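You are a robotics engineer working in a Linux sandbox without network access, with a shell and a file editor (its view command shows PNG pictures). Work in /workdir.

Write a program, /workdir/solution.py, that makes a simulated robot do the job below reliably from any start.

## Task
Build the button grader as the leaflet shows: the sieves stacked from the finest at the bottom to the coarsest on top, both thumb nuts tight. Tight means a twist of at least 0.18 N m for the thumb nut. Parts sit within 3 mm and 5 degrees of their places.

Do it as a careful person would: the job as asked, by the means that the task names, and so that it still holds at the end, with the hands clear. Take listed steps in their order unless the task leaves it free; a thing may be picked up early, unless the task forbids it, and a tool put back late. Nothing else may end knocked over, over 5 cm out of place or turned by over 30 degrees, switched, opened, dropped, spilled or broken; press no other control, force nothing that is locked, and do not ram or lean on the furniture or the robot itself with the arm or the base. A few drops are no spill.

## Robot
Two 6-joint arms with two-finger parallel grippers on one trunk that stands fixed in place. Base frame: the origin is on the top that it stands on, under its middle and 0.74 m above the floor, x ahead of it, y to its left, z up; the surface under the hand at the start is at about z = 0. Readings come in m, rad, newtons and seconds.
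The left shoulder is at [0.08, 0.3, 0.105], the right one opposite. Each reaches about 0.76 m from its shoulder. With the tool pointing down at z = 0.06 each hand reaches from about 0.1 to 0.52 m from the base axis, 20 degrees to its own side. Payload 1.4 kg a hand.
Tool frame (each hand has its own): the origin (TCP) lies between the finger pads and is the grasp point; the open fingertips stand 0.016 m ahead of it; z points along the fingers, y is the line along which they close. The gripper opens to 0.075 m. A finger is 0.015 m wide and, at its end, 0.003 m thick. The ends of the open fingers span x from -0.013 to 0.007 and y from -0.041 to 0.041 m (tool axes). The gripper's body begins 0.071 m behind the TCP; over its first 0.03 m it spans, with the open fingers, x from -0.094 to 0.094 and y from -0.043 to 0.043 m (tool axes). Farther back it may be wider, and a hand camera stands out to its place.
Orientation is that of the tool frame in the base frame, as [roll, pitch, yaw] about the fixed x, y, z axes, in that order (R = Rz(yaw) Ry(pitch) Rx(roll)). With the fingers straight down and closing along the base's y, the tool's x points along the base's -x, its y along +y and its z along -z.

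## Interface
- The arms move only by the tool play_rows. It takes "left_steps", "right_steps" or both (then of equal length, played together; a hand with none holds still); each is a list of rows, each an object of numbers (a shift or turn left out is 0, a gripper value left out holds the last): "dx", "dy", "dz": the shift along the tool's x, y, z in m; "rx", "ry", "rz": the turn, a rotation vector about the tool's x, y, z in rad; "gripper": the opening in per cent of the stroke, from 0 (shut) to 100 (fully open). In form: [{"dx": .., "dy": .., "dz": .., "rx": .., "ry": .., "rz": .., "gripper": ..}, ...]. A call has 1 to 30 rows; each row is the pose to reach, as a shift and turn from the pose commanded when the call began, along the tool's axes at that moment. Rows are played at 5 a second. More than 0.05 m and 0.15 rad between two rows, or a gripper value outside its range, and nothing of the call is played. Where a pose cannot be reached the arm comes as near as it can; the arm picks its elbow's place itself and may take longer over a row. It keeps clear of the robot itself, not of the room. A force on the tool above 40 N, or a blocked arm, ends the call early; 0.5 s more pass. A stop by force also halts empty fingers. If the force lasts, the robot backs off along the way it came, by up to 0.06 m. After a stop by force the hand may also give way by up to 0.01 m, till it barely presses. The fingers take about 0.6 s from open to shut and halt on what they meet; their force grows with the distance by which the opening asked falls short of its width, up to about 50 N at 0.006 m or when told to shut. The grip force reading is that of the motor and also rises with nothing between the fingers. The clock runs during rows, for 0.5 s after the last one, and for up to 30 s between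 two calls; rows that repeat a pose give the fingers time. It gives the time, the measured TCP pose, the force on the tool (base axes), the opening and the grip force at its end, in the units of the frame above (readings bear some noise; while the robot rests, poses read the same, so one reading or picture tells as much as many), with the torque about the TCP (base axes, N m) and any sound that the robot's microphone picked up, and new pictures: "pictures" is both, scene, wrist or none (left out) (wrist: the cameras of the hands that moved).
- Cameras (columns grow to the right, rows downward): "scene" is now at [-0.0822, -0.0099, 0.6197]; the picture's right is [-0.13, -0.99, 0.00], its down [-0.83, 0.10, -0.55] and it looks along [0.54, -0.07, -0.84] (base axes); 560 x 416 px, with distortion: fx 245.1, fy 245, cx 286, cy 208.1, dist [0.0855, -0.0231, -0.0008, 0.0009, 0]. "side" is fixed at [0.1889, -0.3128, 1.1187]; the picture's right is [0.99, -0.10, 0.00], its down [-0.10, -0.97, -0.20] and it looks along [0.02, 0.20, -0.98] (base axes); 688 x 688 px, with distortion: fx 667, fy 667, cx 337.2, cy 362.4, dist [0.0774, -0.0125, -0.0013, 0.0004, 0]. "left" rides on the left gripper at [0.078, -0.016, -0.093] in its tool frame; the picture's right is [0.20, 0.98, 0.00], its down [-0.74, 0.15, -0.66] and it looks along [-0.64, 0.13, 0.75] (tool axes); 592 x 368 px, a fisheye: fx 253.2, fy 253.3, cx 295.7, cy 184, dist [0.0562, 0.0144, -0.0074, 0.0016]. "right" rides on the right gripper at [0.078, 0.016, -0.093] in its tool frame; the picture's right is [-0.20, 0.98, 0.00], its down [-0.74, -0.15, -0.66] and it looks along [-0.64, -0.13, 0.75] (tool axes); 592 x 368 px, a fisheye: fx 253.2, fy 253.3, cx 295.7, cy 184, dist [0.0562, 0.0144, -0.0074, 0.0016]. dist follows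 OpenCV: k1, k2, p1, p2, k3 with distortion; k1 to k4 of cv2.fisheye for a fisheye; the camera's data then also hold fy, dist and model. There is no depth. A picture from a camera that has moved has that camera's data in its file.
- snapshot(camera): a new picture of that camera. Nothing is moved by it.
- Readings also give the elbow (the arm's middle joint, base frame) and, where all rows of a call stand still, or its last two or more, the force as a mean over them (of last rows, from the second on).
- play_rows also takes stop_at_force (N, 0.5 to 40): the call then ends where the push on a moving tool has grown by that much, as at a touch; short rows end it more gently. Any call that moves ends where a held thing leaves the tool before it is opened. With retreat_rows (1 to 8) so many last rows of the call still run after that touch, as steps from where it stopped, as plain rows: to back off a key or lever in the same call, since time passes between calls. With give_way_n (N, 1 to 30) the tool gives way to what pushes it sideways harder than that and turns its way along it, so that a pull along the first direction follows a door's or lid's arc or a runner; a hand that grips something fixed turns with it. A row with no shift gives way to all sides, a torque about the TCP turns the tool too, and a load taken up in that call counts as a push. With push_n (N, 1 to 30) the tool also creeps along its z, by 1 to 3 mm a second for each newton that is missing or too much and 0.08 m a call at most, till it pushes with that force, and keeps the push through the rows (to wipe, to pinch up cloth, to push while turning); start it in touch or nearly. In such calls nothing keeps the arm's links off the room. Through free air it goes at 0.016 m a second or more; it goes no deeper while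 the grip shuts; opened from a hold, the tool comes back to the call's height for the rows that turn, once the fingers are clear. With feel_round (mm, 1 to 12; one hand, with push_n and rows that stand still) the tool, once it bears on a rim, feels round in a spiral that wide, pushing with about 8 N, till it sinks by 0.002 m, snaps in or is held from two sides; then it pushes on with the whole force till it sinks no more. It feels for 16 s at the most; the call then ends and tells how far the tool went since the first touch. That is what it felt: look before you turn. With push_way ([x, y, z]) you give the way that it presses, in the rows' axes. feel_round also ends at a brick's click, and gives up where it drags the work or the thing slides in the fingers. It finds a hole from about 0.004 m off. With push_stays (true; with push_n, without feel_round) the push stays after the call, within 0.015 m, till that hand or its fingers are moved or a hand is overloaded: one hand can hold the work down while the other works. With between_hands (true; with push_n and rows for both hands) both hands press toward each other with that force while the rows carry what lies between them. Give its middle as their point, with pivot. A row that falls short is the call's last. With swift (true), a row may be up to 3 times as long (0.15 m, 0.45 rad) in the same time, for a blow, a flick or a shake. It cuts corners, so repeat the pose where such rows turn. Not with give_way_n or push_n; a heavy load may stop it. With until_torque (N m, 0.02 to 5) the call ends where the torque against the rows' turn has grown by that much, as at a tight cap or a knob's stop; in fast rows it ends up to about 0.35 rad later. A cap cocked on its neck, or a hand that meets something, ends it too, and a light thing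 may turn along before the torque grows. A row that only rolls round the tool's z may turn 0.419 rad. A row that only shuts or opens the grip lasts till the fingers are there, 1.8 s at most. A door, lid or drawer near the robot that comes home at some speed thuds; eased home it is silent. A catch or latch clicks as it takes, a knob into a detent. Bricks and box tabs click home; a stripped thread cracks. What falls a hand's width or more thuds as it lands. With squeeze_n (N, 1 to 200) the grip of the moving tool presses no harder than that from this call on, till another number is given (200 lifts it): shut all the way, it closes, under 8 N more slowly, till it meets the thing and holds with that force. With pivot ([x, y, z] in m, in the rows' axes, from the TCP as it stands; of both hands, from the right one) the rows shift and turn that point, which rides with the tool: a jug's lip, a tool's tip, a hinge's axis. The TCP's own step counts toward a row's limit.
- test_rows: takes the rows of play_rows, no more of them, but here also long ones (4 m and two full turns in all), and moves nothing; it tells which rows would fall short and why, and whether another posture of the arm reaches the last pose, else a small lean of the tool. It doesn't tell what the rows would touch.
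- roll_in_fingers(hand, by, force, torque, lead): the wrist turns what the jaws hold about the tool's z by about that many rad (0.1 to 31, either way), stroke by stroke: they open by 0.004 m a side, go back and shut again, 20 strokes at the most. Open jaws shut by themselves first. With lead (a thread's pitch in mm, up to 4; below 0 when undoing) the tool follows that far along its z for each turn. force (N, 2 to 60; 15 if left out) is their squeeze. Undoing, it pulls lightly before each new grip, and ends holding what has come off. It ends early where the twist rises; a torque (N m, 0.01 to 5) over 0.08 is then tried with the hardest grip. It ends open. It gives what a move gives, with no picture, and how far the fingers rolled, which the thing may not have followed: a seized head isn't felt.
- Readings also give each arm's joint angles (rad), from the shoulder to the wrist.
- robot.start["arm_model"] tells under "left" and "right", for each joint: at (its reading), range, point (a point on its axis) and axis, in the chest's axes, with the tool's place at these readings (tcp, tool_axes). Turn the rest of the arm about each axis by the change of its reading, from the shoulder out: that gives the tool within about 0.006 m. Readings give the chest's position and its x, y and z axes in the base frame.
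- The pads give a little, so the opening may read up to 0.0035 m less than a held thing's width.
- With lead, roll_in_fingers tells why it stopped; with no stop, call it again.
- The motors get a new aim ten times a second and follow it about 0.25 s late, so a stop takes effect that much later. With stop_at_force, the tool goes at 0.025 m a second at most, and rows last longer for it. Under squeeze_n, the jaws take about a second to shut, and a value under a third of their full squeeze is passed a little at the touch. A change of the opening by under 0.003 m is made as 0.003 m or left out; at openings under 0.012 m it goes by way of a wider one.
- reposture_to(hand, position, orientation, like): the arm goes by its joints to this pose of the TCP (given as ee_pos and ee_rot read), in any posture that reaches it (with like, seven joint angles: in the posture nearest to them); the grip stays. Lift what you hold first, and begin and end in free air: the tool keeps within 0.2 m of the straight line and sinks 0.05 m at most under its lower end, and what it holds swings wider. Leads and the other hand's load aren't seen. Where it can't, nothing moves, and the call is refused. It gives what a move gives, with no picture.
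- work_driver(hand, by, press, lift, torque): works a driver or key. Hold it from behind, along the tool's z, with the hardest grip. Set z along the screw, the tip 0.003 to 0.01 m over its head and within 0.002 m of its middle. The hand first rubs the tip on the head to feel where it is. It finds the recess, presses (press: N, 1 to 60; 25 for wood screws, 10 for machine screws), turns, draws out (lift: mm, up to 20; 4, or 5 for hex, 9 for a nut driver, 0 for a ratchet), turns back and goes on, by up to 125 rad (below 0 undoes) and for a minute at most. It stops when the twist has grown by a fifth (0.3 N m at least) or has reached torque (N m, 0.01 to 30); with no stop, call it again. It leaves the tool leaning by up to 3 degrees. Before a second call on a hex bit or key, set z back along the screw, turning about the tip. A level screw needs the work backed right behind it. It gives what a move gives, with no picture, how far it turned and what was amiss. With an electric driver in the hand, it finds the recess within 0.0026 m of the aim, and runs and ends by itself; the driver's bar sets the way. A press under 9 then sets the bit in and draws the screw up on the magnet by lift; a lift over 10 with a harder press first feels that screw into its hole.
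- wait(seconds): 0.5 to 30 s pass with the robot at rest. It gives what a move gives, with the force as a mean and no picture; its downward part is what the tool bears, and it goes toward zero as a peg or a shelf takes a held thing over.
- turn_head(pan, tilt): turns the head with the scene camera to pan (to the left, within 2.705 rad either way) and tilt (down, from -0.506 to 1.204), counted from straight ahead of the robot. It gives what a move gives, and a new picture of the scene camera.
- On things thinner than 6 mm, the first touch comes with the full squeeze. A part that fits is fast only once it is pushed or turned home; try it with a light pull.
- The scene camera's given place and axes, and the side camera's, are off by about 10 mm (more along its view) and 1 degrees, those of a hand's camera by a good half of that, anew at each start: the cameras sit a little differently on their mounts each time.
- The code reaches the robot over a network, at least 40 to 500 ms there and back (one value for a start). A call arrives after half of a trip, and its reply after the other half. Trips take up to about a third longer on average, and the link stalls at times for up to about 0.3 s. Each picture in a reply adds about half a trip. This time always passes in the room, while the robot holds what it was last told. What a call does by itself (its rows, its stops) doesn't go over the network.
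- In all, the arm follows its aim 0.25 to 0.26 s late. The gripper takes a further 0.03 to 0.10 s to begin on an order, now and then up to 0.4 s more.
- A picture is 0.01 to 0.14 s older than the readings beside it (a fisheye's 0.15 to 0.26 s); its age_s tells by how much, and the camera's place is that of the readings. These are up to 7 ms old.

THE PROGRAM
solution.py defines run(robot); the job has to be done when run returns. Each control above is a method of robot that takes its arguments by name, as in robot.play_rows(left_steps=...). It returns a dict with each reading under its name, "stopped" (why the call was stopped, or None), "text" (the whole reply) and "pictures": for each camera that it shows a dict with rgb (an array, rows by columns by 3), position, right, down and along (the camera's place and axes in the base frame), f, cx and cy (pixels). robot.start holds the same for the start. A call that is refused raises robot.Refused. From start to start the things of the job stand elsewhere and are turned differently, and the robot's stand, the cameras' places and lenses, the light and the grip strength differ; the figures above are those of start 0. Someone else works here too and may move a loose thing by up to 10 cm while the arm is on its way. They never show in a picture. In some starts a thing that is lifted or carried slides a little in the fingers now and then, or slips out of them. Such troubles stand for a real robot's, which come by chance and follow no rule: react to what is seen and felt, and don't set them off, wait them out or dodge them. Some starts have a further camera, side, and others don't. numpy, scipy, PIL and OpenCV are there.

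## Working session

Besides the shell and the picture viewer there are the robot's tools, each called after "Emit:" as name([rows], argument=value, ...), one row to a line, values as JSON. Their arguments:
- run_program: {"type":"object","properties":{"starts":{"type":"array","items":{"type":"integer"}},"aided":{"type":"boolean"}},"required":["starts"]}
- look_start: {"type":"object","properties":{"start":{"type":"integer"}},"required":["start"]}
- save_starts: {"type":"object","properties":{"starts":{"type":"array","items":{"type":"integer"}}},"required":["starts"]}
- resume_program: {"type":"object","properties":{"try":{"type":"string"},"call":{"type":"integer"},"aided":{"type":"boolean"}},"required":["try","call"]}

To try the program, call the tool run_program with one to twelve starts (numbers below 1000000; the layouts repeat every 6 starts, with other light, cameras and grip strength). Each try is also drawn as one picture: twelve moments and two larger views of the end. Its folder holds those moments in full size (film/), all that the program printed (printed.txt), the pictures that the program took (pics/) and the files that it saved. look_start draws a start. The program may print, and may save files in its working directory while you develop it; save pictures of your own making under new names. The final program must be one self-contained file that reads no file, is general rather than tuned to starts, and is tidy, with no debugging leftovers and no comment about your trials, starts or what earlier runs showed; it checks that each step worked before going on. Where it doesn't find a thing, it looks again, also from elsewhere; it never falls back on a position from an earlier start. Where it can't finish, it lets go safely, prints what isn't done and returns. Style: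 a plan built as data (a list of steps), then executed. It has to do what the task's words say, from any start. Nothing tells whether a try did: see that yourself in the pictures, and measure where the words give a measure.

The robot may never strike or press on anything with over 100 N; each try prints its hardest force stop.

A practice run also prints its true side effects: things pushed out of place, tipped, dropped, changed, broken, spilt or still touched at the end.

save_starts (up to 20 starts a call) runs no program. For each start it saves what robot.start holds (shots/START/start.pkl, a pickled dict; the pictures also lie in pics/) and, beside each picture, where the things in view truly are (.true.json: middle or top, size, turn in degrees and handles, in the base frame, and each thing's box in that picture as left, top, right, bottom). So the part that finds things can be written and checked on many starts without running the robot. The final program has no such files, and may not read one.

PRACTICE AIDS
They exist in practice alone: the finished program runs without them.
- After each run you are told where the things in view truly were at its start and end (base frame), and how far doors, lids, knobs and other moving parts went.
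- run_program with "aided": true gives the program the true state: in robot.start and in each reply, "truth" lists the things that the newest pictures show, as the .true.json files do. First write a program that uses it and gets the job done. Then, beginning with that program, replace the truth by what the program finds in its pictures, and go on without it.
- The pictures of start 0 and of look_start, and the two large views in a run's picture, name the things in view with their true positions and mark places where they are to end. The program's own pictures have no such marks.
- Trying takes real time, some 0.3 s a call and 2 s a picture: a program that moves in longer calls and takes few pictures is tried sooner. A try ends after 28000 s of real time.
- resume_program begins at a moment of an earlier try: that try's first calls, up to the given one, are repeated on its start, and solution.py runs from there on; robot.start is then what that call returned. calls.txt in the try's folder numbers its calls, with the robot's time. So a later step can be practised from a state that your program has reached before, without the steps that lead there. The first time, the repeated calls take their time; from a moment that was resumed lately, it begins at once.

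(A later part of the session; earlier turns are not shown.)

```bash
cd /workdir; ls; wc -l src/*.py; cat build.sh
```

```text
__pycache__
build.sh
dev
lg.sh
mont.py
pics
runs
shots
solution.py
src
start0
view
xb.sh
  134 src/a_geom.py
  243 src/b_arm.py
  147 src/c_shapes.py
  118 src/d_view.py
  401 src/e_scene.py
  141 src/f_space.py
  275 src/g_work.py
   21 src/h_plan.py
 1480 total
#!/bin/sh
# usage: build.sh            -> final solution
#        build.sh "dict(...)" -> with the development harness
cd /workdir
cat src/*.py > solution.py
if [ -n "$1" ]; then printf '\nCONFIG = %s\n' "$1" >> solution.py; cat dev/harness.py $2 >> solution.py; fi
python3 -m py_compile solution.py
```

```bash
cd /workdir; cat src/a_geom.py src/b_arm.py
```

```text
import itertools

import cv2
import numpy as np
from scipy.sparse.csgraph import dijkstra
from scipy.spatial.distance import cdist
from scipy.spatial.transform import Rotation

MM = 1e-3
DEG = np.pi / 180
HANDS = ("left", "right")
UP = np.array([0.0, 0.0, 1.0])


class Trouble(Exception):
    """A step did not work."""


# ---------------------------------------------------------------- geometry

def pose(position=(0, 0, 0), rotation=None):
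    T = np.eye(4)
    T[:3, 3] = position
    if rotation is not None:
        T[:3, :3] = rotation
    return T


def turn(vector):
    return cv2.Rodrigues(np.array(vector, float))[0]


def turn_of(R):
    return Rotation.from_matrix(R).as_rotvec()


def twist(x):
    return pose(x[:3], turn(x[3:6]))


def twist_of(T):
    return np.r_[T[:3, 3], turn_of(T[:3, :3])]


def inverse(T):
    return pose(-T[:3, :3].T @ T[:3, 3], T[:3, :3].T)


def adjoint(T):
    R = T[:3, :3]
    return np.block([[R, np.cross(T[:3, 3], R.T).T], [np.zeros((3, 3)), R]])


def apply(T, points):
    return np.asarray(points) @ T[:3, :3].T + T[:3, 3]


def shifted(T, by):
    return pose(by) @ T


def raised(T, by):
    return shifted(T, by * UP)


def flat(x, y, z=0.0, yaw=0.0):
    return pose((x, y, z), turn((0, 0, yaw)))


def yaw_of(T):
    return np.arctan2(T[1, 0] - T[0, 1], T[0, 0] + T[1, 1])


def lean_of(T):
    return np.arccos(np.clip(T[2, 2], -1, 1))


def wrap(angle, period=2 * np.pi):
    return (angle + period / 2) % period - period / 2


def norm(v):
    return np.sqrt((np.asarray(v) ** 2).sum(-1))


def unit(v):
    return v / (norm(v)[..., None] + 1e-12)


def nearest_rotation(M):
    u, _, vt = np.linalg.svd(M)
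    return u @ vt


def tool_pose(position, yaw, tilt):
    """Fingers down and leaning by tilt toward the heading yaw; they close along a level line."""
    return pose(position, turn((0, 0, yaw)) @ turn((0, -tilt, 0)) @ np.diag([-1.0, 1.0, -1.0]))


def circle(radius, z, count, phase=0.0):
    a = phase + np.arange(count) * 2 * np.pi / count
    return np.stack([radius * np.cos(a), radius * np.sin(a), np.full(count, z)], 1)


def between(a, b, count):
    return np.linspace(np.asarray(a, float), np.asarray(b, float), count)



def spread(shift, lift, lean, yaw):
    """Deviations or tolerances of a pose, from mm and degrees."""
    return np.array([shift * MM, shift * MM, lift * MM, lean * DEG, lean * DEG, yaw * DEG])


def miss_of(T, target, point=(0, 0, 0)):
    """The shift of a point of a pose, and the turn, that lead to a target."""
    return np.r_[apply(target, point) - apply(T, point), turn_of(target[:3, :3] @ T[:3, :3].T)]


def close(miss, within):
    share = np.abs(miss) / within
    return max(norm(share[:2]), share[2], norm(share[3:5]), share[5]) < 1


def straight(start, target):
    x = twist_of(inverse(start) @ target)
    return [start @ twist(x * t) for t in np.linspace(0, 1, int(2 + norm(x[:3]) / 0.015 + norm(x[3:]) / 0.1))[1:]]


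def about(point, yaw):
    """A turn about the upright line through a point."""
    return flat(*point[:2], 0.0, yaw) @ flat(-point[0], -point[1])


# ---------------------------------------------------------------- the arms

JOINTS = [0, 1, 3, 4, 5, 6]
FRICTION_LAG = np.array([0.4, 0.85, 0.95, 1.3, 1.05, 0.7]) * DEG
BACKLASH = np.array([0.17, 0.0, 0.0, 0.13, 0.28, 0.2]) * DEG
FULL_OPENING = 0.075


class Chain:
    """Kinematics of one arm, for many postures at once."""

    def __init__(self, model, chest):
        self.home = np.array(model["at"])[JOINTS]
        self.low, self.high = np.array(model["range"])[JOINTS].T
        self.points = apply(chest, np.array(model["point"])[JOINTS])
        self.axes = unit(np.array(model["axis"])[JOINTS] @ chest[:3, :3].T)
        self.tool = chest @ pose(model["tcp"], nearest_rotation(np.array(model["tool_axes"]).T))
        self.cross = np.array([np.cross(np.eye(3), a) for a in self.axes])
        self.foot = self.points[0, :2]

    def links(self, q):
        q = np.atleast_2d(q) - self.home
        frames, T = [], np.eye(4)
        for j, K in enumerate(self.cross):
            R = np.eye(3) + np.sin(q[:, j, None, None]) * K + (1 - np.cos(q[:, j, None, None])) * (K @ K)
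            step = np.zeros((len(q), 4, 4))
            step[:, :3, :3], step[:, :3, 3], step[:, 3, 3] = R, self.points[j] - R @ self.points[j], 1
            T = T @ step
            frames.append(T)
        return np.stack(frames, 1)

    def forward(self, q):
        T = self.links(q)[:, 5] @ self.tool
        return T[0] if np.ndim(q) == 1 else T

    def jacobian(self, q):
        """Tool poses, and the TCP's shift and turn (base axes) per joint."""
        L = self.links(q)
        T = L[:, 5] @ self.tool
        axes = np.einsum("njab,jb->nja", L[:, :, :3, :3], self.axes)
        points = np.einsum("njab,jb->nja", L[:, :, :3, :3], self.points) + L[:, :, :3, 3]
        return T, np.concatenate([np.cross(axes, T[:, None, :3, 3] - points), axes], 2).transpose(0, 2, 1)

    def seed(self, T):
        away = T[:, :2, 3] - self.foot
        heading = np.arctan2(away[:, 1], away[:, 0])
        q = np.tile([0.0, 0.2, 1.5, 1.1, np.pi / 2, 0.0], (len(T), 1))
        q[:, 0] = heading * np.sign(self.axes[0, 2])
        roll = wrap(np.arctan2(-T[:, 0, 1], T[:, 1, 1]) - heading)
        q[:, 5] = np.clip(roll * np.sign(self.axes[5, 2]), -2.0, 2.0)
        return q

    def solve(self, targets, seed=None):
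        """Joint angles for tool poses, and how far inside the joints' ranges each lies (below 0: out of reach)."""
        T = np.reshape(targets, (-1, 4, 4))
        q = self.seed(T) if seed is None else np.tile(seed, (len(T), 1))
        weight = np.r_[1, 1, 1, 0.25, 0.25, 0.25]
        for _ in range(25):
            F, J = self.jacobian(q)
            error = np.hstack([T[:, :3, 3] - F[:, :3, 3], turn_of(T[:, :3, :3] @ F[:, :3, :3].transpose(0, 2, 1))])
            error, J = error * weight, J * weight[:, None]
            if np.abs(error).max() < 1e-6:
                break
            Jt = J.transpose(0, 2, 1)
            step = np.linalg.solve(Jt @ J + 1e-5 * np.eye(6), Jt @ error[..., None])[..., 0]
            q = np.clip(q + step / np.maximum(1, np.abs(step).max(1, keepdims=True) / 0.4), self.low - 0.3, self.high + 0.3)
        room = np.where(norm(error) < 2e-4, np.minimum(q - self.low, self.high - q).min(1), -1.0)
        return (q[0], room[0]) if np.ndim(targets) == 2 else (q, room)


class Arm:
    """One arm: its readings, its calibration, and rows that make up for the joints' friction."""

    def __init__(self, name, start):
        self.name = name
        self.side = 1 if name == "left" else -1
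        self.chain = Chain(start["arm_model"][name], pose(start["chest position"], np.array(start["chest axes"]).T))
        self.offset = np.zeros(6)
        self.play = np.zeros(6)
        self.slack = np.zeros(6)
        self.lag = np.zeros(6)
        along, right = unit(np.array([-0.643, 0.133 * self.side, 0.754])), np.array([0.203 * self.side, 0.979, 0.0])
        self.mount = pose((0.0775, -0.016 * self.side, -0.0935),
                          nearest_rotation(np.column_stack([right, np.cross(along, right), along])))
        self.rest = self.chain.solve(tool_pose(np.r_[self.chain.foot + (0.2, 0.15 * self.side), 0.24], 0.6 * self.side, 30 * DEG))[0]
        self.held = None
        self.motors = None
        self.read(start)

    def read(self, reply):
        name = self.name
        T = pose(reply[name + "_ee_pos"], Rotation.from_euler("xyz", reply[name + "_ee_rot"]).as_matrix())
        self.motors = self.chain.solve(T, np.array(reply[name + "_joint angles"])[JOINTS])[0]
        self.opening = reply[name + "_opening"]
        self.force = np.array(reply[name + "_wrist_force"])
        self.torque = np.array(reply[name + "_torque"])

    @property
    def error(self):
        return self.offset + self.play + self.slack

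    @property
    def joints(self):
        return self.motors + self.error

    @property
    def tool(self):
        return self.chain.forward(self.joints)

    def reach(self, targets, near=False):
        """True joint angles for tool poses, and the room that the motors have left there."""
        q, room = self.chain.solve(targets, self.joints if near else None)
        motors = q - self.error
        return q, np.where(room > -1, np.minimum(motors - self.chain.low, self.chain.high - motors).min(-1), -1.0)

    def aims(self, path):
        """Motor aims that lead each joint along the path by its backlash and its friction lag."""
        aims, lag, slack, last = [], self.lag, self.slack, self.joints
        for q in path:
            way = np.where(np.abs(q - last) > 0.06 * DEG, np.sign(q - last), 0)
            lag = np.where(way == 0, lag, way * np.maximum(FRICTION_LAG, way * lag))
            slack = np.where(way == 0, slack, -way * BACKLASH)
            last = np.where(way == 0, last, q)
            aims.append(np.clip(last - self.offset - self.play - slack + lag, self.chain.low + 0.002, self.chain.high - 0.002))
        return np.array(aims)

    def recentre(self, path):
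        """After a move through free air each joint trails by its friction; any more is sag, which is discounted."""
        way = np.zeros(6)
        for q in path:
            way = np.where(np.abs(path[-1] - q) > 1.5 * DEG, np.sign(path[-1] - q), way)
        self.slack = np.where(way == 0, self.slack, -way * BACKLASH)
        self.lag = np.where(way == 0, np.clip(self.lag, -1.3 * FRICTION_LAG, 1.3 * FRICTION_LAG),
                            0.4 * self.lag + 0.6 * way * FRICTION_LAG)

    def rows(self, aims, opening):
        start = inverse(self.chain.forward(self.motors + self.lag))
        rows = [dict(zip(("dx", "dy", "dz", "rx", "ry", "rz"), map(float, twist_of(start @ T))))
                for T in self.chain.forward(aims)]
        return rows if opening is None else [dict(row, gripper=float(100 * opening / FULL_OPENING)) for row in rows]

    def spans(self, path):
        """The length of each leg of a joint path, in rows at full speed."""
        T = self.chain.forward(np.asarray(path))
        angles = norm(turn_of(T[1:, :3, :3] @ T[:-1, :3, :3].transpose(0, 2, 1)))
        return np.max([norm(np.diff(T[:, :3, 3], axis=0)) / 0.032, angles / 0.095,
                       np.abs(np.diff(path, axis=0)).max(1) / 0.12], axis=0)

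    def timed(self, path, speed=1.0):
        """A joint path cut into rows, eased in and out."""
        path = np.vstack([self.joints, path])
        fine = np.vstack([between(a, b, 9)[:-1] for a, b in zip(path, path[1:])] + [path[-1]])
        length = np.r_[0, np.cumsum(self.spans(fine) + 1e-9)] / speed
        count = int(np.ceil(length[-1] + min(2.0, 2 * length[-1])))
        pace = np.minimum(1.0, (1 + np.minimum(np.arange(count), np.arange(count)[::-1])) / 3)
        at = np.cumsum(pace) / pace.sum() * length[-1]
        return np.stack([np.interp(at, length, fine[:, j]) for j in range(6)], 1)


class Body:
    """The robot: plays joint paths and keeps the readings."""

    def __init__(self, robot):
        self.robot = robot
        self.arms = {name: Arm(name, robot.start) for name in HANDS}
        self.on_move = None
        self.stopped = None

    def take(self, reply, aims=None):
        self.stopped = reply.get("stopped") or next((reply[key] for key in reply if "out of reach" in key), None)
        for name, arm in self.arms.items():
            if name + "_ee_pos" not in reply:
                continue
            before, aim = arm.motors, arm.motors + arm.lag
            arm.read(reply)
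            travel, driven = np.abs(arm.motors - before), aims is not None and name in aims
            if driven:
                aim = aims[name][-1]
                travel = np.maximum(travel, np.ptp(aims[name], axis=0) - 3 * FRICTION_LAG)
            arm.lag = np.zeros(6) if driven and self.stopped else aim - arm.motors
            arm.slack = np.clip(arm.slack + before - arm.motors, -BACKLASH, BACKLASH)
            if self.on_move:
                self.on_move(arm, travel)
        return reply

    def play(self, arm, aims, opening=None, **options):
        """Play motor aims in as many calls as they need."""
        for part in np.array_split(aims, -(-len(aims) // 30)):
            self.take(self.robot.play_rows(**{arm.name + "_steps": arm.rows(part, opening)}, **options), {arm.name: part})
            if self.stopped:
                break

    def follow(self, arm, path, speed=1.0, opening=None, free=True, **options):
        steps = np.vstack([arm.joints, arm.timed(path, speed)])
        self.play(arm, arm.aims(steps[1:]), opening, **options)
        if free and not self.stopped:
            arm.recentre(steps)

    def grip(self, arm, opening, squeeze=200):
        """Work the fingers with all joints unloaded."""
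        self.play(arm, between(arm.motors + arm.lag, arm.motors, 5)[[1, 2, 3, 4, 4]], None)
        self.play(arm, np.tile(arm.motors + arm.lag, (3, 1)), opening, squeeze_n=squeeze)

    def trace(self, arm, poses, speed=0.5, **options):
        """Move the tool through poses that lie close together."""
        path, room = arm.reach(np.array(poses), near=True)
        if room.min() < -2 * DEG:
            raise Trouble(f"the {arm.name} hand cannot reach that far")
        self.follow(arm, path, speed, **options)

    def line(self, arm, target, speed=0.5, **options):
        self.trace(arm, straight(arm.tool, target), speed, **options)

    def nudge(self, arm, target, point, within, vigour):
        """Move the few joints that best cancel a small miss, and leave all joints unloaded."""
        T, J = (a[0] for a in arm.chain.jacobian(arm.joints))
        J[:3] += np.cross(J[3:].T, T[:3, :3] @ point).T
        miss, J = miss_of(T, target, point) / within, J / within[:, None]
        best = (np.inf, None)
        for count in (1, 2, 3, 4, 6):
            for some in map(list, itertools.combinations(range(6), count)):
                step = np.zeros(6)
                step[some] = np.linalg.lstsq(J[:, some], miss, rcond=None)[0]
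                scatter = (J[:, some] ** 2).sum(0) @ (0.13 * DEG + 0.1 * np.abs(step[some])) ** 2
                best = min(best, (((J @ step - miss) ** 2).sum() + scatter, step), key=lambda b: b[0])
        way, start = np.sign(best[1]), arm.motors
        step = best[1] + np.abs(way) * (arm.slack + way * BACKLASH)
        push = start + step + way * FRICTION_LAG * vigour
        ramp = between(start + arm.lag, push, 2 + int(np.abs(push - start - arm.lag).max() / (2 * DEG)))[1:]
        self.play(arm, np.clip(np.vstack([ramp, push, push, start + step]), arm.chain.low, arm.chain.high))
        short = np.abs(step) - (arm.motors - start) * way
        return np.where(way == 0, vigour, np.clip(vigour + 0.6 * short / FRICTION_LAG, 0.5, 2.0))

    def settle(self, arm, target, within, tries=5, point=(0, 0, 0)):
        """Nudge until a point of the tool rests at its target; tells whether it does."""
        vigour = np.ones(6)
        for _ in range(tries):
            if close(miss_of(arm.tool, target, point), within):
                return True
            vigour = self.nudge(arm, target, np.array(point, float), within, vigour)
        return close(miss_of(arm.tool, target, point), within)
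```

```bash
cd /workdir; cat src/c_shapes.py src/d_view.py
```

```text
# ---------------------------------------------------------------- the parts

# Hue at a blurred border, full hue, spread of the hue, least and greatest brightness relative to the picture's.
COLOURS = {name: np.array(values, np.float32) for name, values in {
    "yellow": (0.025, -0.12, 0.09, -0.32, 0.04, 0.2, 3.0),
    "green": (-0.13, -0.055, -0.30, -0.22, 0.04, 0.1, 2.0),
    "white": (-0.02, 0.022, 0.0, 0.0, 0.018, 0.65, 5.0),
    "blue": (-0.08, 0.16, -0.12, 0.40, 0.035, 0.1, 2.0),
    "orange": (0.11, -0.04, 0.30, -0.17, 0.04, 0.2, 3.0),
    "red": (0.13, 0.03, 0.50, 0.02, 0.04, 0.1, 2.0),
    "grey": (-0.035, 0.038, -0.015, 0.015, 0.013, 0.35, 2.0),
    "steel": (-0.03, 0.035, 0.0, 0.0, 0.022, 0.4, 5.0),
    "black": (-0.04, 0.05, 0.0, 0.0, 0.035, 0.01, 0.33),
    "finger": (-0.02, 0.02, 0.0, 0.0, 0.06, 0.01, 0.6),
    "moss": (-0.08, 0.01, -0.11, -0.04, 0.022, 0.2, 0.8),
    "table": (-0.045, 0.055, -0.065, 0.08, 0.02, 0.35, 1.8),
    "wood": (0.04, -0.06, 0.12, -0.14, 0.028, 0.3, 2.0),
    "brass": (0.025, -0.11, 0.10, -0.30, 0.04, 0.15, 3.0)}.items()}
HAIR = 0.2 * MM
# Kinds of edge: where a colour ends, where a top face meets a darker wall, and the outline of a finger.
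BORDER, CREASE, FINGER = range(3)


class Tube:
    """An upright cylinder, hollow if it has an inner radius; sizes in mm."""

    def __init__(self, tint, radius, bottom, top, inner=0.0, x=0.0, crisp=False):
        self.tint, self.crisp = COLOURS[tint], crisp
        self.radius, self.inner, self.bottom, self.top = radius * MM, inner * MM, bottom * MM, top * MM
        self.centre = np.array([x * MM, 0, 0])
        rows = []
        for r, way in ((self.radius, 1), (self.inner, -1))[:2 if inner else 1]:
            out = circle(1.0, 0.0, int(np.clip(r / MM * 2, 16, 80)))
            for z, up in ((self.bottom, -1), (self.top, 1)):
                rows.append(np.stack([self.centre + r * out + z * UP, way * out, 0 * out + up * UP,
                                      np.cross(UP, out) * 2 * np.pi * r / len(out)], 1))
        self.creases = np.vstack(rows)
        rings = [(radius + inner) / 2] if inner else [0.3 * radius, 0.7 * radius]
        self.face = self.centre + np.vstack([circle(r * MM, self.top, 16) for r in rings])

    def flanks(self, eye):
        away = eye - self.centre
        count = int(2 + (self.top - self.bottom) / (4 * MM))
        step = (self.top - self.bottom) / count
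        angles = np.arctan2(away[1], away[0]) + np.array([-1, 1]) * np.arccos(min(1.0, self.radius / norm(away[:2])))
        out = np.repeat(np.stack([np.cos(angles), np.sin(angles), np.zeros(2)], 1), count, 0)
        heights = np.tile(self.bottom + step * (np.arange(count) + 0.5), 2)
        return np.stack([self.centre + self.radius * out + np.outer(heights, UP), out, out, 0 * out + step * UP], 1)

    def blocks(self, eye, points):
        ray = points - eye + 1e-9
        a, b = (self.bottom + HAIR - eye[2]) / ray[:, 2], (self.top - HAIR - eye[2]) / ray[:, 2]
        enter, leave = np.maximum(np.minimum(a, b), 0), np.minimum(np.maximum(a, b), 1)
        start, ray = (eye - self.centre)[:2], ray[:, :2]
        nearest = np.clip(-(ray @ start) / (ray * ray).sum(1), enter, np.maximum(enter, leave))
        least, first, last = (norm(start + t[:, None] * ray) for t in (nearest, enter, leave))
        return (enter < leave) & (least < self.radius - HAIR) & (np.maximum(first, last) > self.inner + HAIR * bool(self.inner))

    def distance(self, points):
        r = norm((points - self.centre)[..., :2])
        side = np.maximum(r - self.radius, self.inner - r if self.inner else -1.0)
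        up = np.maximum(points[..., 2] - self.top, self.bottom - points[..., 2])
        return np.hypot(np.maximum(side, 0), np.maximum(up, 0)) + np.minimum(np.maximum(side, up), 0)


class Slab:
    """A level box about the part's axis; sizes in mm."""

    def __init__(self, tint, length, width, bottom, top):
        self.tint, self.crisp = COLOURS[tint], True
        self.top = top * MM
        self.centre = np.array([0, 0, (bottom + top) / 2]) * MM
        self.half = np.array([length, width, top - bottom]) * MM / 2
        rows = []
        for along, a, b in (np.roll(np.eye(3), k, 0) for k in range(3)):
            count = int(2 + self.half @ along / (2.5 * MM))
            spots = np.outer((2 * np.arange(count) + 1) / count - 1, along)
            for i, j in itertools.product((-1, 1), repeat=2):
                rows.append(np.stack([self.centre + (spots + i * a + j * b) * self.half, 0 * spots + i * a, 0 * spots + j * b,
                                      0 * spots + along * self.half * 2 / count], 1))
        self.creases = np.vstack(rows)
        self.face = self.centre + self.half * np.array(list(itertools.product(np.linspace(-0.9, 0.9, 12), (-0.6, 0, 0.6), (1,))))

    def flanks(self, eye):
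        return np.zeros((0, 4, 3))

    def blocks(self, eye, points):
        ray = points - eye + 1e-9
        a, b = (self.centre - self.half + HAIR - eye) / ray, (self.centre + self.half - HAIR - eye) / ray
        return np.maximum(np.minimum(a, b).max(1), 0) < np.minimum(np.maximum(a, b).min(1), 1)

    def distance(self, points):
        beyond = np.abs(points - self.centre) - self.half
        return norm(np.maximum(beyond, 0)) + np.minimum(beyond.max(-1), 0)


class Shape:
    """A part as solids above its underside; the first solid is the one that it is sought by."""

    def __init__(self, *solids, period=0.0):
        self.solids = solids
        self.period = period
        self.corners = np.vstack([s.creases[::3, 0] for s in solids])
        self.height = self.corners[:, 2].max()
        self.radius = norm(self.corners[:, :2]).max()

    def blocks(self, eye, points):
        return np.any([s.blocks(eye, points) for s in self.solids], axis=0)

    def distance(self, points):
        return np.min([s.distance(points) for s in self.solids], axis=0)

    def outline(self, eye):
        """The edges that an eye sees: points, steps along, ways out of the lit side, colours, and kinds."""
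        found = []
        for solid in self.solids:
            rows = np.vstack([solid.creases, solid.flanks(eye)])
            facing = np.einsum("nkj,nj->nk", rows[:, 1:3], unit(eye - rows[:, 0]))
            border = (facing.prod(1) < 0) | (np.arange(len(rows)) >= len(solid.creases))
            lit = (rows[:, 1:3, 2] * facing > 0.1).any(1) & (rows[:, 1:3, 2].max(1) > 0)
            chosen = border | lit & (facing.min(1) > 0.1)
            rows, border, lit = rows[chosen], border[chosen], lit[chosen]
            points, steps, normals = rows[:, 0], rows[:, 3], rows[:, 1] + rows[:, 2]
            out = unit(np.cross(steps, points - eye))
            out *= np.sign((out * (normals - np.outer(2.0 * ~border, UP))).sum(1, keepdims=True))
            past = eye + 4 * (points - eye + 0.005 * out * norm(points - eye)[:, None])
            alike = np.any([other.blocks(eye, past) for other in self.solids if other.tint is solid.tint], axis=0)
            kinds = np.where(border & ~alike, BORDER, CREASE)
            keep = ~self.blocks(eye, points) & ((kinds == BORDER) | lit & solid.crisp)
            found.append(np.c_[points, steps, out, np.tile(solid.tint, (len(points), 1)), kinds][keep])
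        return np.split(np.vstack(found), [3, 6, 9], axis=1)


POST_X, PLATE_TOP, SHOULDER, STUD_TOP, SPIGOT = 86.0, 8.0, 202.0, 237.0, 6.0
SIEVE_COLOURS = ("yellow", "green", "white", "blue", "orange", "red")

BASE = Shape(Slab("moss", 213.6, 127.2, 0, 8.2), Tube("moss", 54.0, 4, 13.0, inner=52.6, crisp=True),
             *(Tube("steel", 7.0, 0, SHOULDER, x=x) for x in (-POST_X, POST_X)),
             *(Tube("steel", 3.6, SHOULDER, STUD_TOP - 0.5, x=x) for x in (-POST_X, POST_X)), period=np.pi)
PAN = Shape(Tube("grey", 49.8, 0.5, 25.0, inner=47.5, crisp=True), Tube("grey", 47.5, 0.5, 3), Tube("grey", 10, 0.5, 3))
LID = Shape(Tube("grey", 49.4, 7, 9, crisp=True), Tube("grey", 45.6, 0, 7), Tube("black", 11.6, 9, 27.2))
BAR = Shape(Slab("wood", 207.3, 26.8, 0, 13.8), period=np.pi)
WASHER = Shape(Tube("black", 11.0, 0.3, 9.0, crisp=True))
NUT = Shape(Tube("brass", 14.4, 15.9, 16.8), Tube("brass", 15.3, 0, 15.9))
SIEVES = {tint: Shape(Tube(tint, 49.7, 5.6, 29.2, inner=47.2, crisp=True), Tube(tint, 45.9, 0, 6, inner=42.9)) for tint in SIEVE_COLOURS}


# ---------------------------------------------------------------- pictures

TABLE_HUE = np.array([-0.056, 0.068])
EDGE_BIAS = np.array([0.5, 0.7, 0.0])


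class Lens:
    def __init__(self, picture):
        self.focal = np.array([picture["f"], picture.get("fy", picture["f"])])
        self.centre = np.array([picture["cx"], picture["cy"]])
        self.k = np.array(picture.get("dist", np.zeros(5)), float)
        self.fisheye = picture.get("model") == "fisheye"

    def project(self, points):
        x, y, z, k = points[..., 0], points[..., 1], points[..., 2], self.k
        if self.fisheye:
            r = np.hypot(x, y) + 1e-12
            angle = np.minimum(np.arctan2(r, z), 1.7)
            s = angle * angle
            scale = angle * (1 + s * (k[0] + s * (k[1] + s * (k[2] + s * k[3])))) / r
            return np.stack([x * scale, y * scale], -1) * self.focal + self.centre
        x, y = x / np.maximum(z, MM), y / np.maximum(z, MM)
        s = np.minimum(x * x + y * y, 3.0)
        scale = 1 + s * (k[0] + s * (k[1] + s * k[4]))
        return np.stack([x * scale + 2 * k[2] * x * y + k[3] * (s + 2 * x * x),
                         y * scale + 2 * k[3] * x * y + k[2] * (s + 2 * y * y)], -1) * self.focal + self.centre

    def slopes(self, points):
        """Pixels, and their change with the points."""
        pixels = self.project(points)
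        return pixels, np.stack([(self.project(points + 1e-6 * e) - pixels) / 1e-6 for e in np.eye(3)], -1)


def sample(image, pixels):
    grid = pixels.reshape(len(pixels), -1, 2).astype(np.float32)
    found = cv2.remap(image, grid[..., 0], grid[..., 1], cv2.INTER_LINEAR, borderMode=cv2.BORDER_REPLICATE)
    return found.reshape(pixels.shape[:-1] + image.shape[2:])


def hue_of(rgb):
    return (rgb[..., ::2] - rgb[..., 1:2]) / (rgb.sum(-1, keepdims=True) + 30)


class View:
    """One picture, with the pixels marked that the robot itself does not cover."""

    def __init__(self, picture, camera):
        self.camera = camera
        self.lens = Lens(picture)
        self.rgb = cv2.GaussianBlur(picture["rgb"].astype(np.float32), (0, 0), 0.7)
        self.clear = np.zeros(self.rgb.shape[:2], np.uint8)
        self.clear[3:-3, 3:-3] = 1
        if self.lens.fisheye:
            self.clear &= cv2.circle(0 * self.clear, tuple(map(int, self.lens.centre)), int(1.14 * self.lens.focal[0]), 1, -1)
        self.level = 1.0

    def expose(self):
        self.level = float(np.median(self.rgb.sum(-1)[self.clear > 0])) if self.clear.any() else 1.0

    def pixels(self, points):
        return self.lens.project(apply(inverse(self.camera.pose), points))

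    def shows(self, pixels):
        return sample(self.clear, np.round(pixels)) > 0

    def cover_hull(self, points, margin):
        """Strike out the outline of points given in the camera's own frame."""
        blend = np.linspace(0, 1, 5)[:, None, None, None]
        pixels = self.lens.project((points[:, None] * blend + points[None] * (1 - blend)).reshape(-1, 3))
        hull = cv2.convexHull(np.round(pixels).astype(np.int32))
        cv2.fillConvexPoly(self.clear, hull, 0)
        cv2.polylines(self.clear, [hull], True, 0, 2 * margin)

    def cover_balls(self, centres, radii):
        local = apply(inverse(self.camera.pose), centres)
        for point, radius in zip(local, radii):
            if point[2] > 0.3 * norm(point):
                across = unit(np.cross(point, [0.1, 1.0, 0.0]))
                rim = circle(1.1 * radius, 0.0, 8)[:, :2] @ np.array([across, np.cross(unit(point), across)])
                hull = cv2.convexHull(np.clip(np.round(self.lens.project(point + rim)), -4000, 4000).astype(np.int32))
                cv2.fillConvexPoly(self.clear, hull, 0)

    def likeness(self, rgb, tint):
        """From 0 to 1: how much pixels look like a colour."""
        off, span = hue_of(rgb) - self.camera.cast - tint[..., :2], tint[..., 2:4] - tint[..., :2]
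        off = off - span * np.clip((off * span).sum(-1) / (span * span).sum(-1), 0, 1)[..., None]
        level = (rgb.sum(-1) + 1) / self.level
        beyond = np.log(level / np.clip(level, tint[..., 5], tint[..., 6]))
        return np.exp(-0.5 * ((off * off).sum(-1) / tint[..., 4] ** 2 + (beyond / 0.2) ** 2))

    def strength(self, inside, outside, marks):
        """The step from pixels inside an edge to those outside it, and from 0 to 1 how well their colours suit the edge."""
        crease = marks[..., 7] == CREASE
        step = np.where(crease, np.maximum((inside - outside).sum(-1), 0) / np.sqrt(3), norm(inside - outside))
        return step, self.likeness(inside, marks) * (1 - 0.5 * ~crease * self.likeness(outside, marks))

    def contrast(self, pixels, normals, marks, gap):
        """From 0 to 1: how much pixels look like an edge."""
        inside, outside = sample(self.rgb, pixels - gap * normals), sample(self.rgb, pixels + gap * normals)
        step, suit = self.strength(inside, outside, marks)
        return suit * step / (step + 0.015 * (inside.sum(-1) + outside.sum(-1) + 60))

    def edges(self, pixels, normals, marks, reach):
        """The four likeliest edges on each normal: how far out they lie, and their worth from 0 to 1."""
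        offsets = np.arange(-reach - 2.0, reach + 2.1, 0.5)
        line = pixels[:, None] + offsets[:, None] * normals[:, None]
        sideways = normals[:, None, ::-1] * (1, -1)
        rgb = sum(sample(self.rgb, line + k * sideways) for k in (-1, 0, 1)) / 3
        slope = self.strength(rgb[:, :-4], rgb[:, 4:], marks[:, None])[0] / self.level
        suit = self.strength(rgb[:, :-6], rgb[:, 6:], marks[:, None])[1]
        before, here, after = slope[:, :-2], slope[:, 1:-1], slope[:, 2:]
        worth = (here >= np.maximum(before, after)) * (here > 0.014) * np.sqrt(suit) * here / (here + 0.03)
        finer = np.clip(0.25 * (before - after) / np.minimum(before - 2 * here + after, -1e-6), -0.5, 0.5)
        spots = offsets[3:-3] + finer + EDGE_BIAS[marks[:, 7:].astype(int)]
        best = np.argsort(-worth, axis=1)[:, :4]
        return np.take_along_axis(spots, best, 1), np.take_along_axis(worth * (worth > 0.1), best, 1)
```

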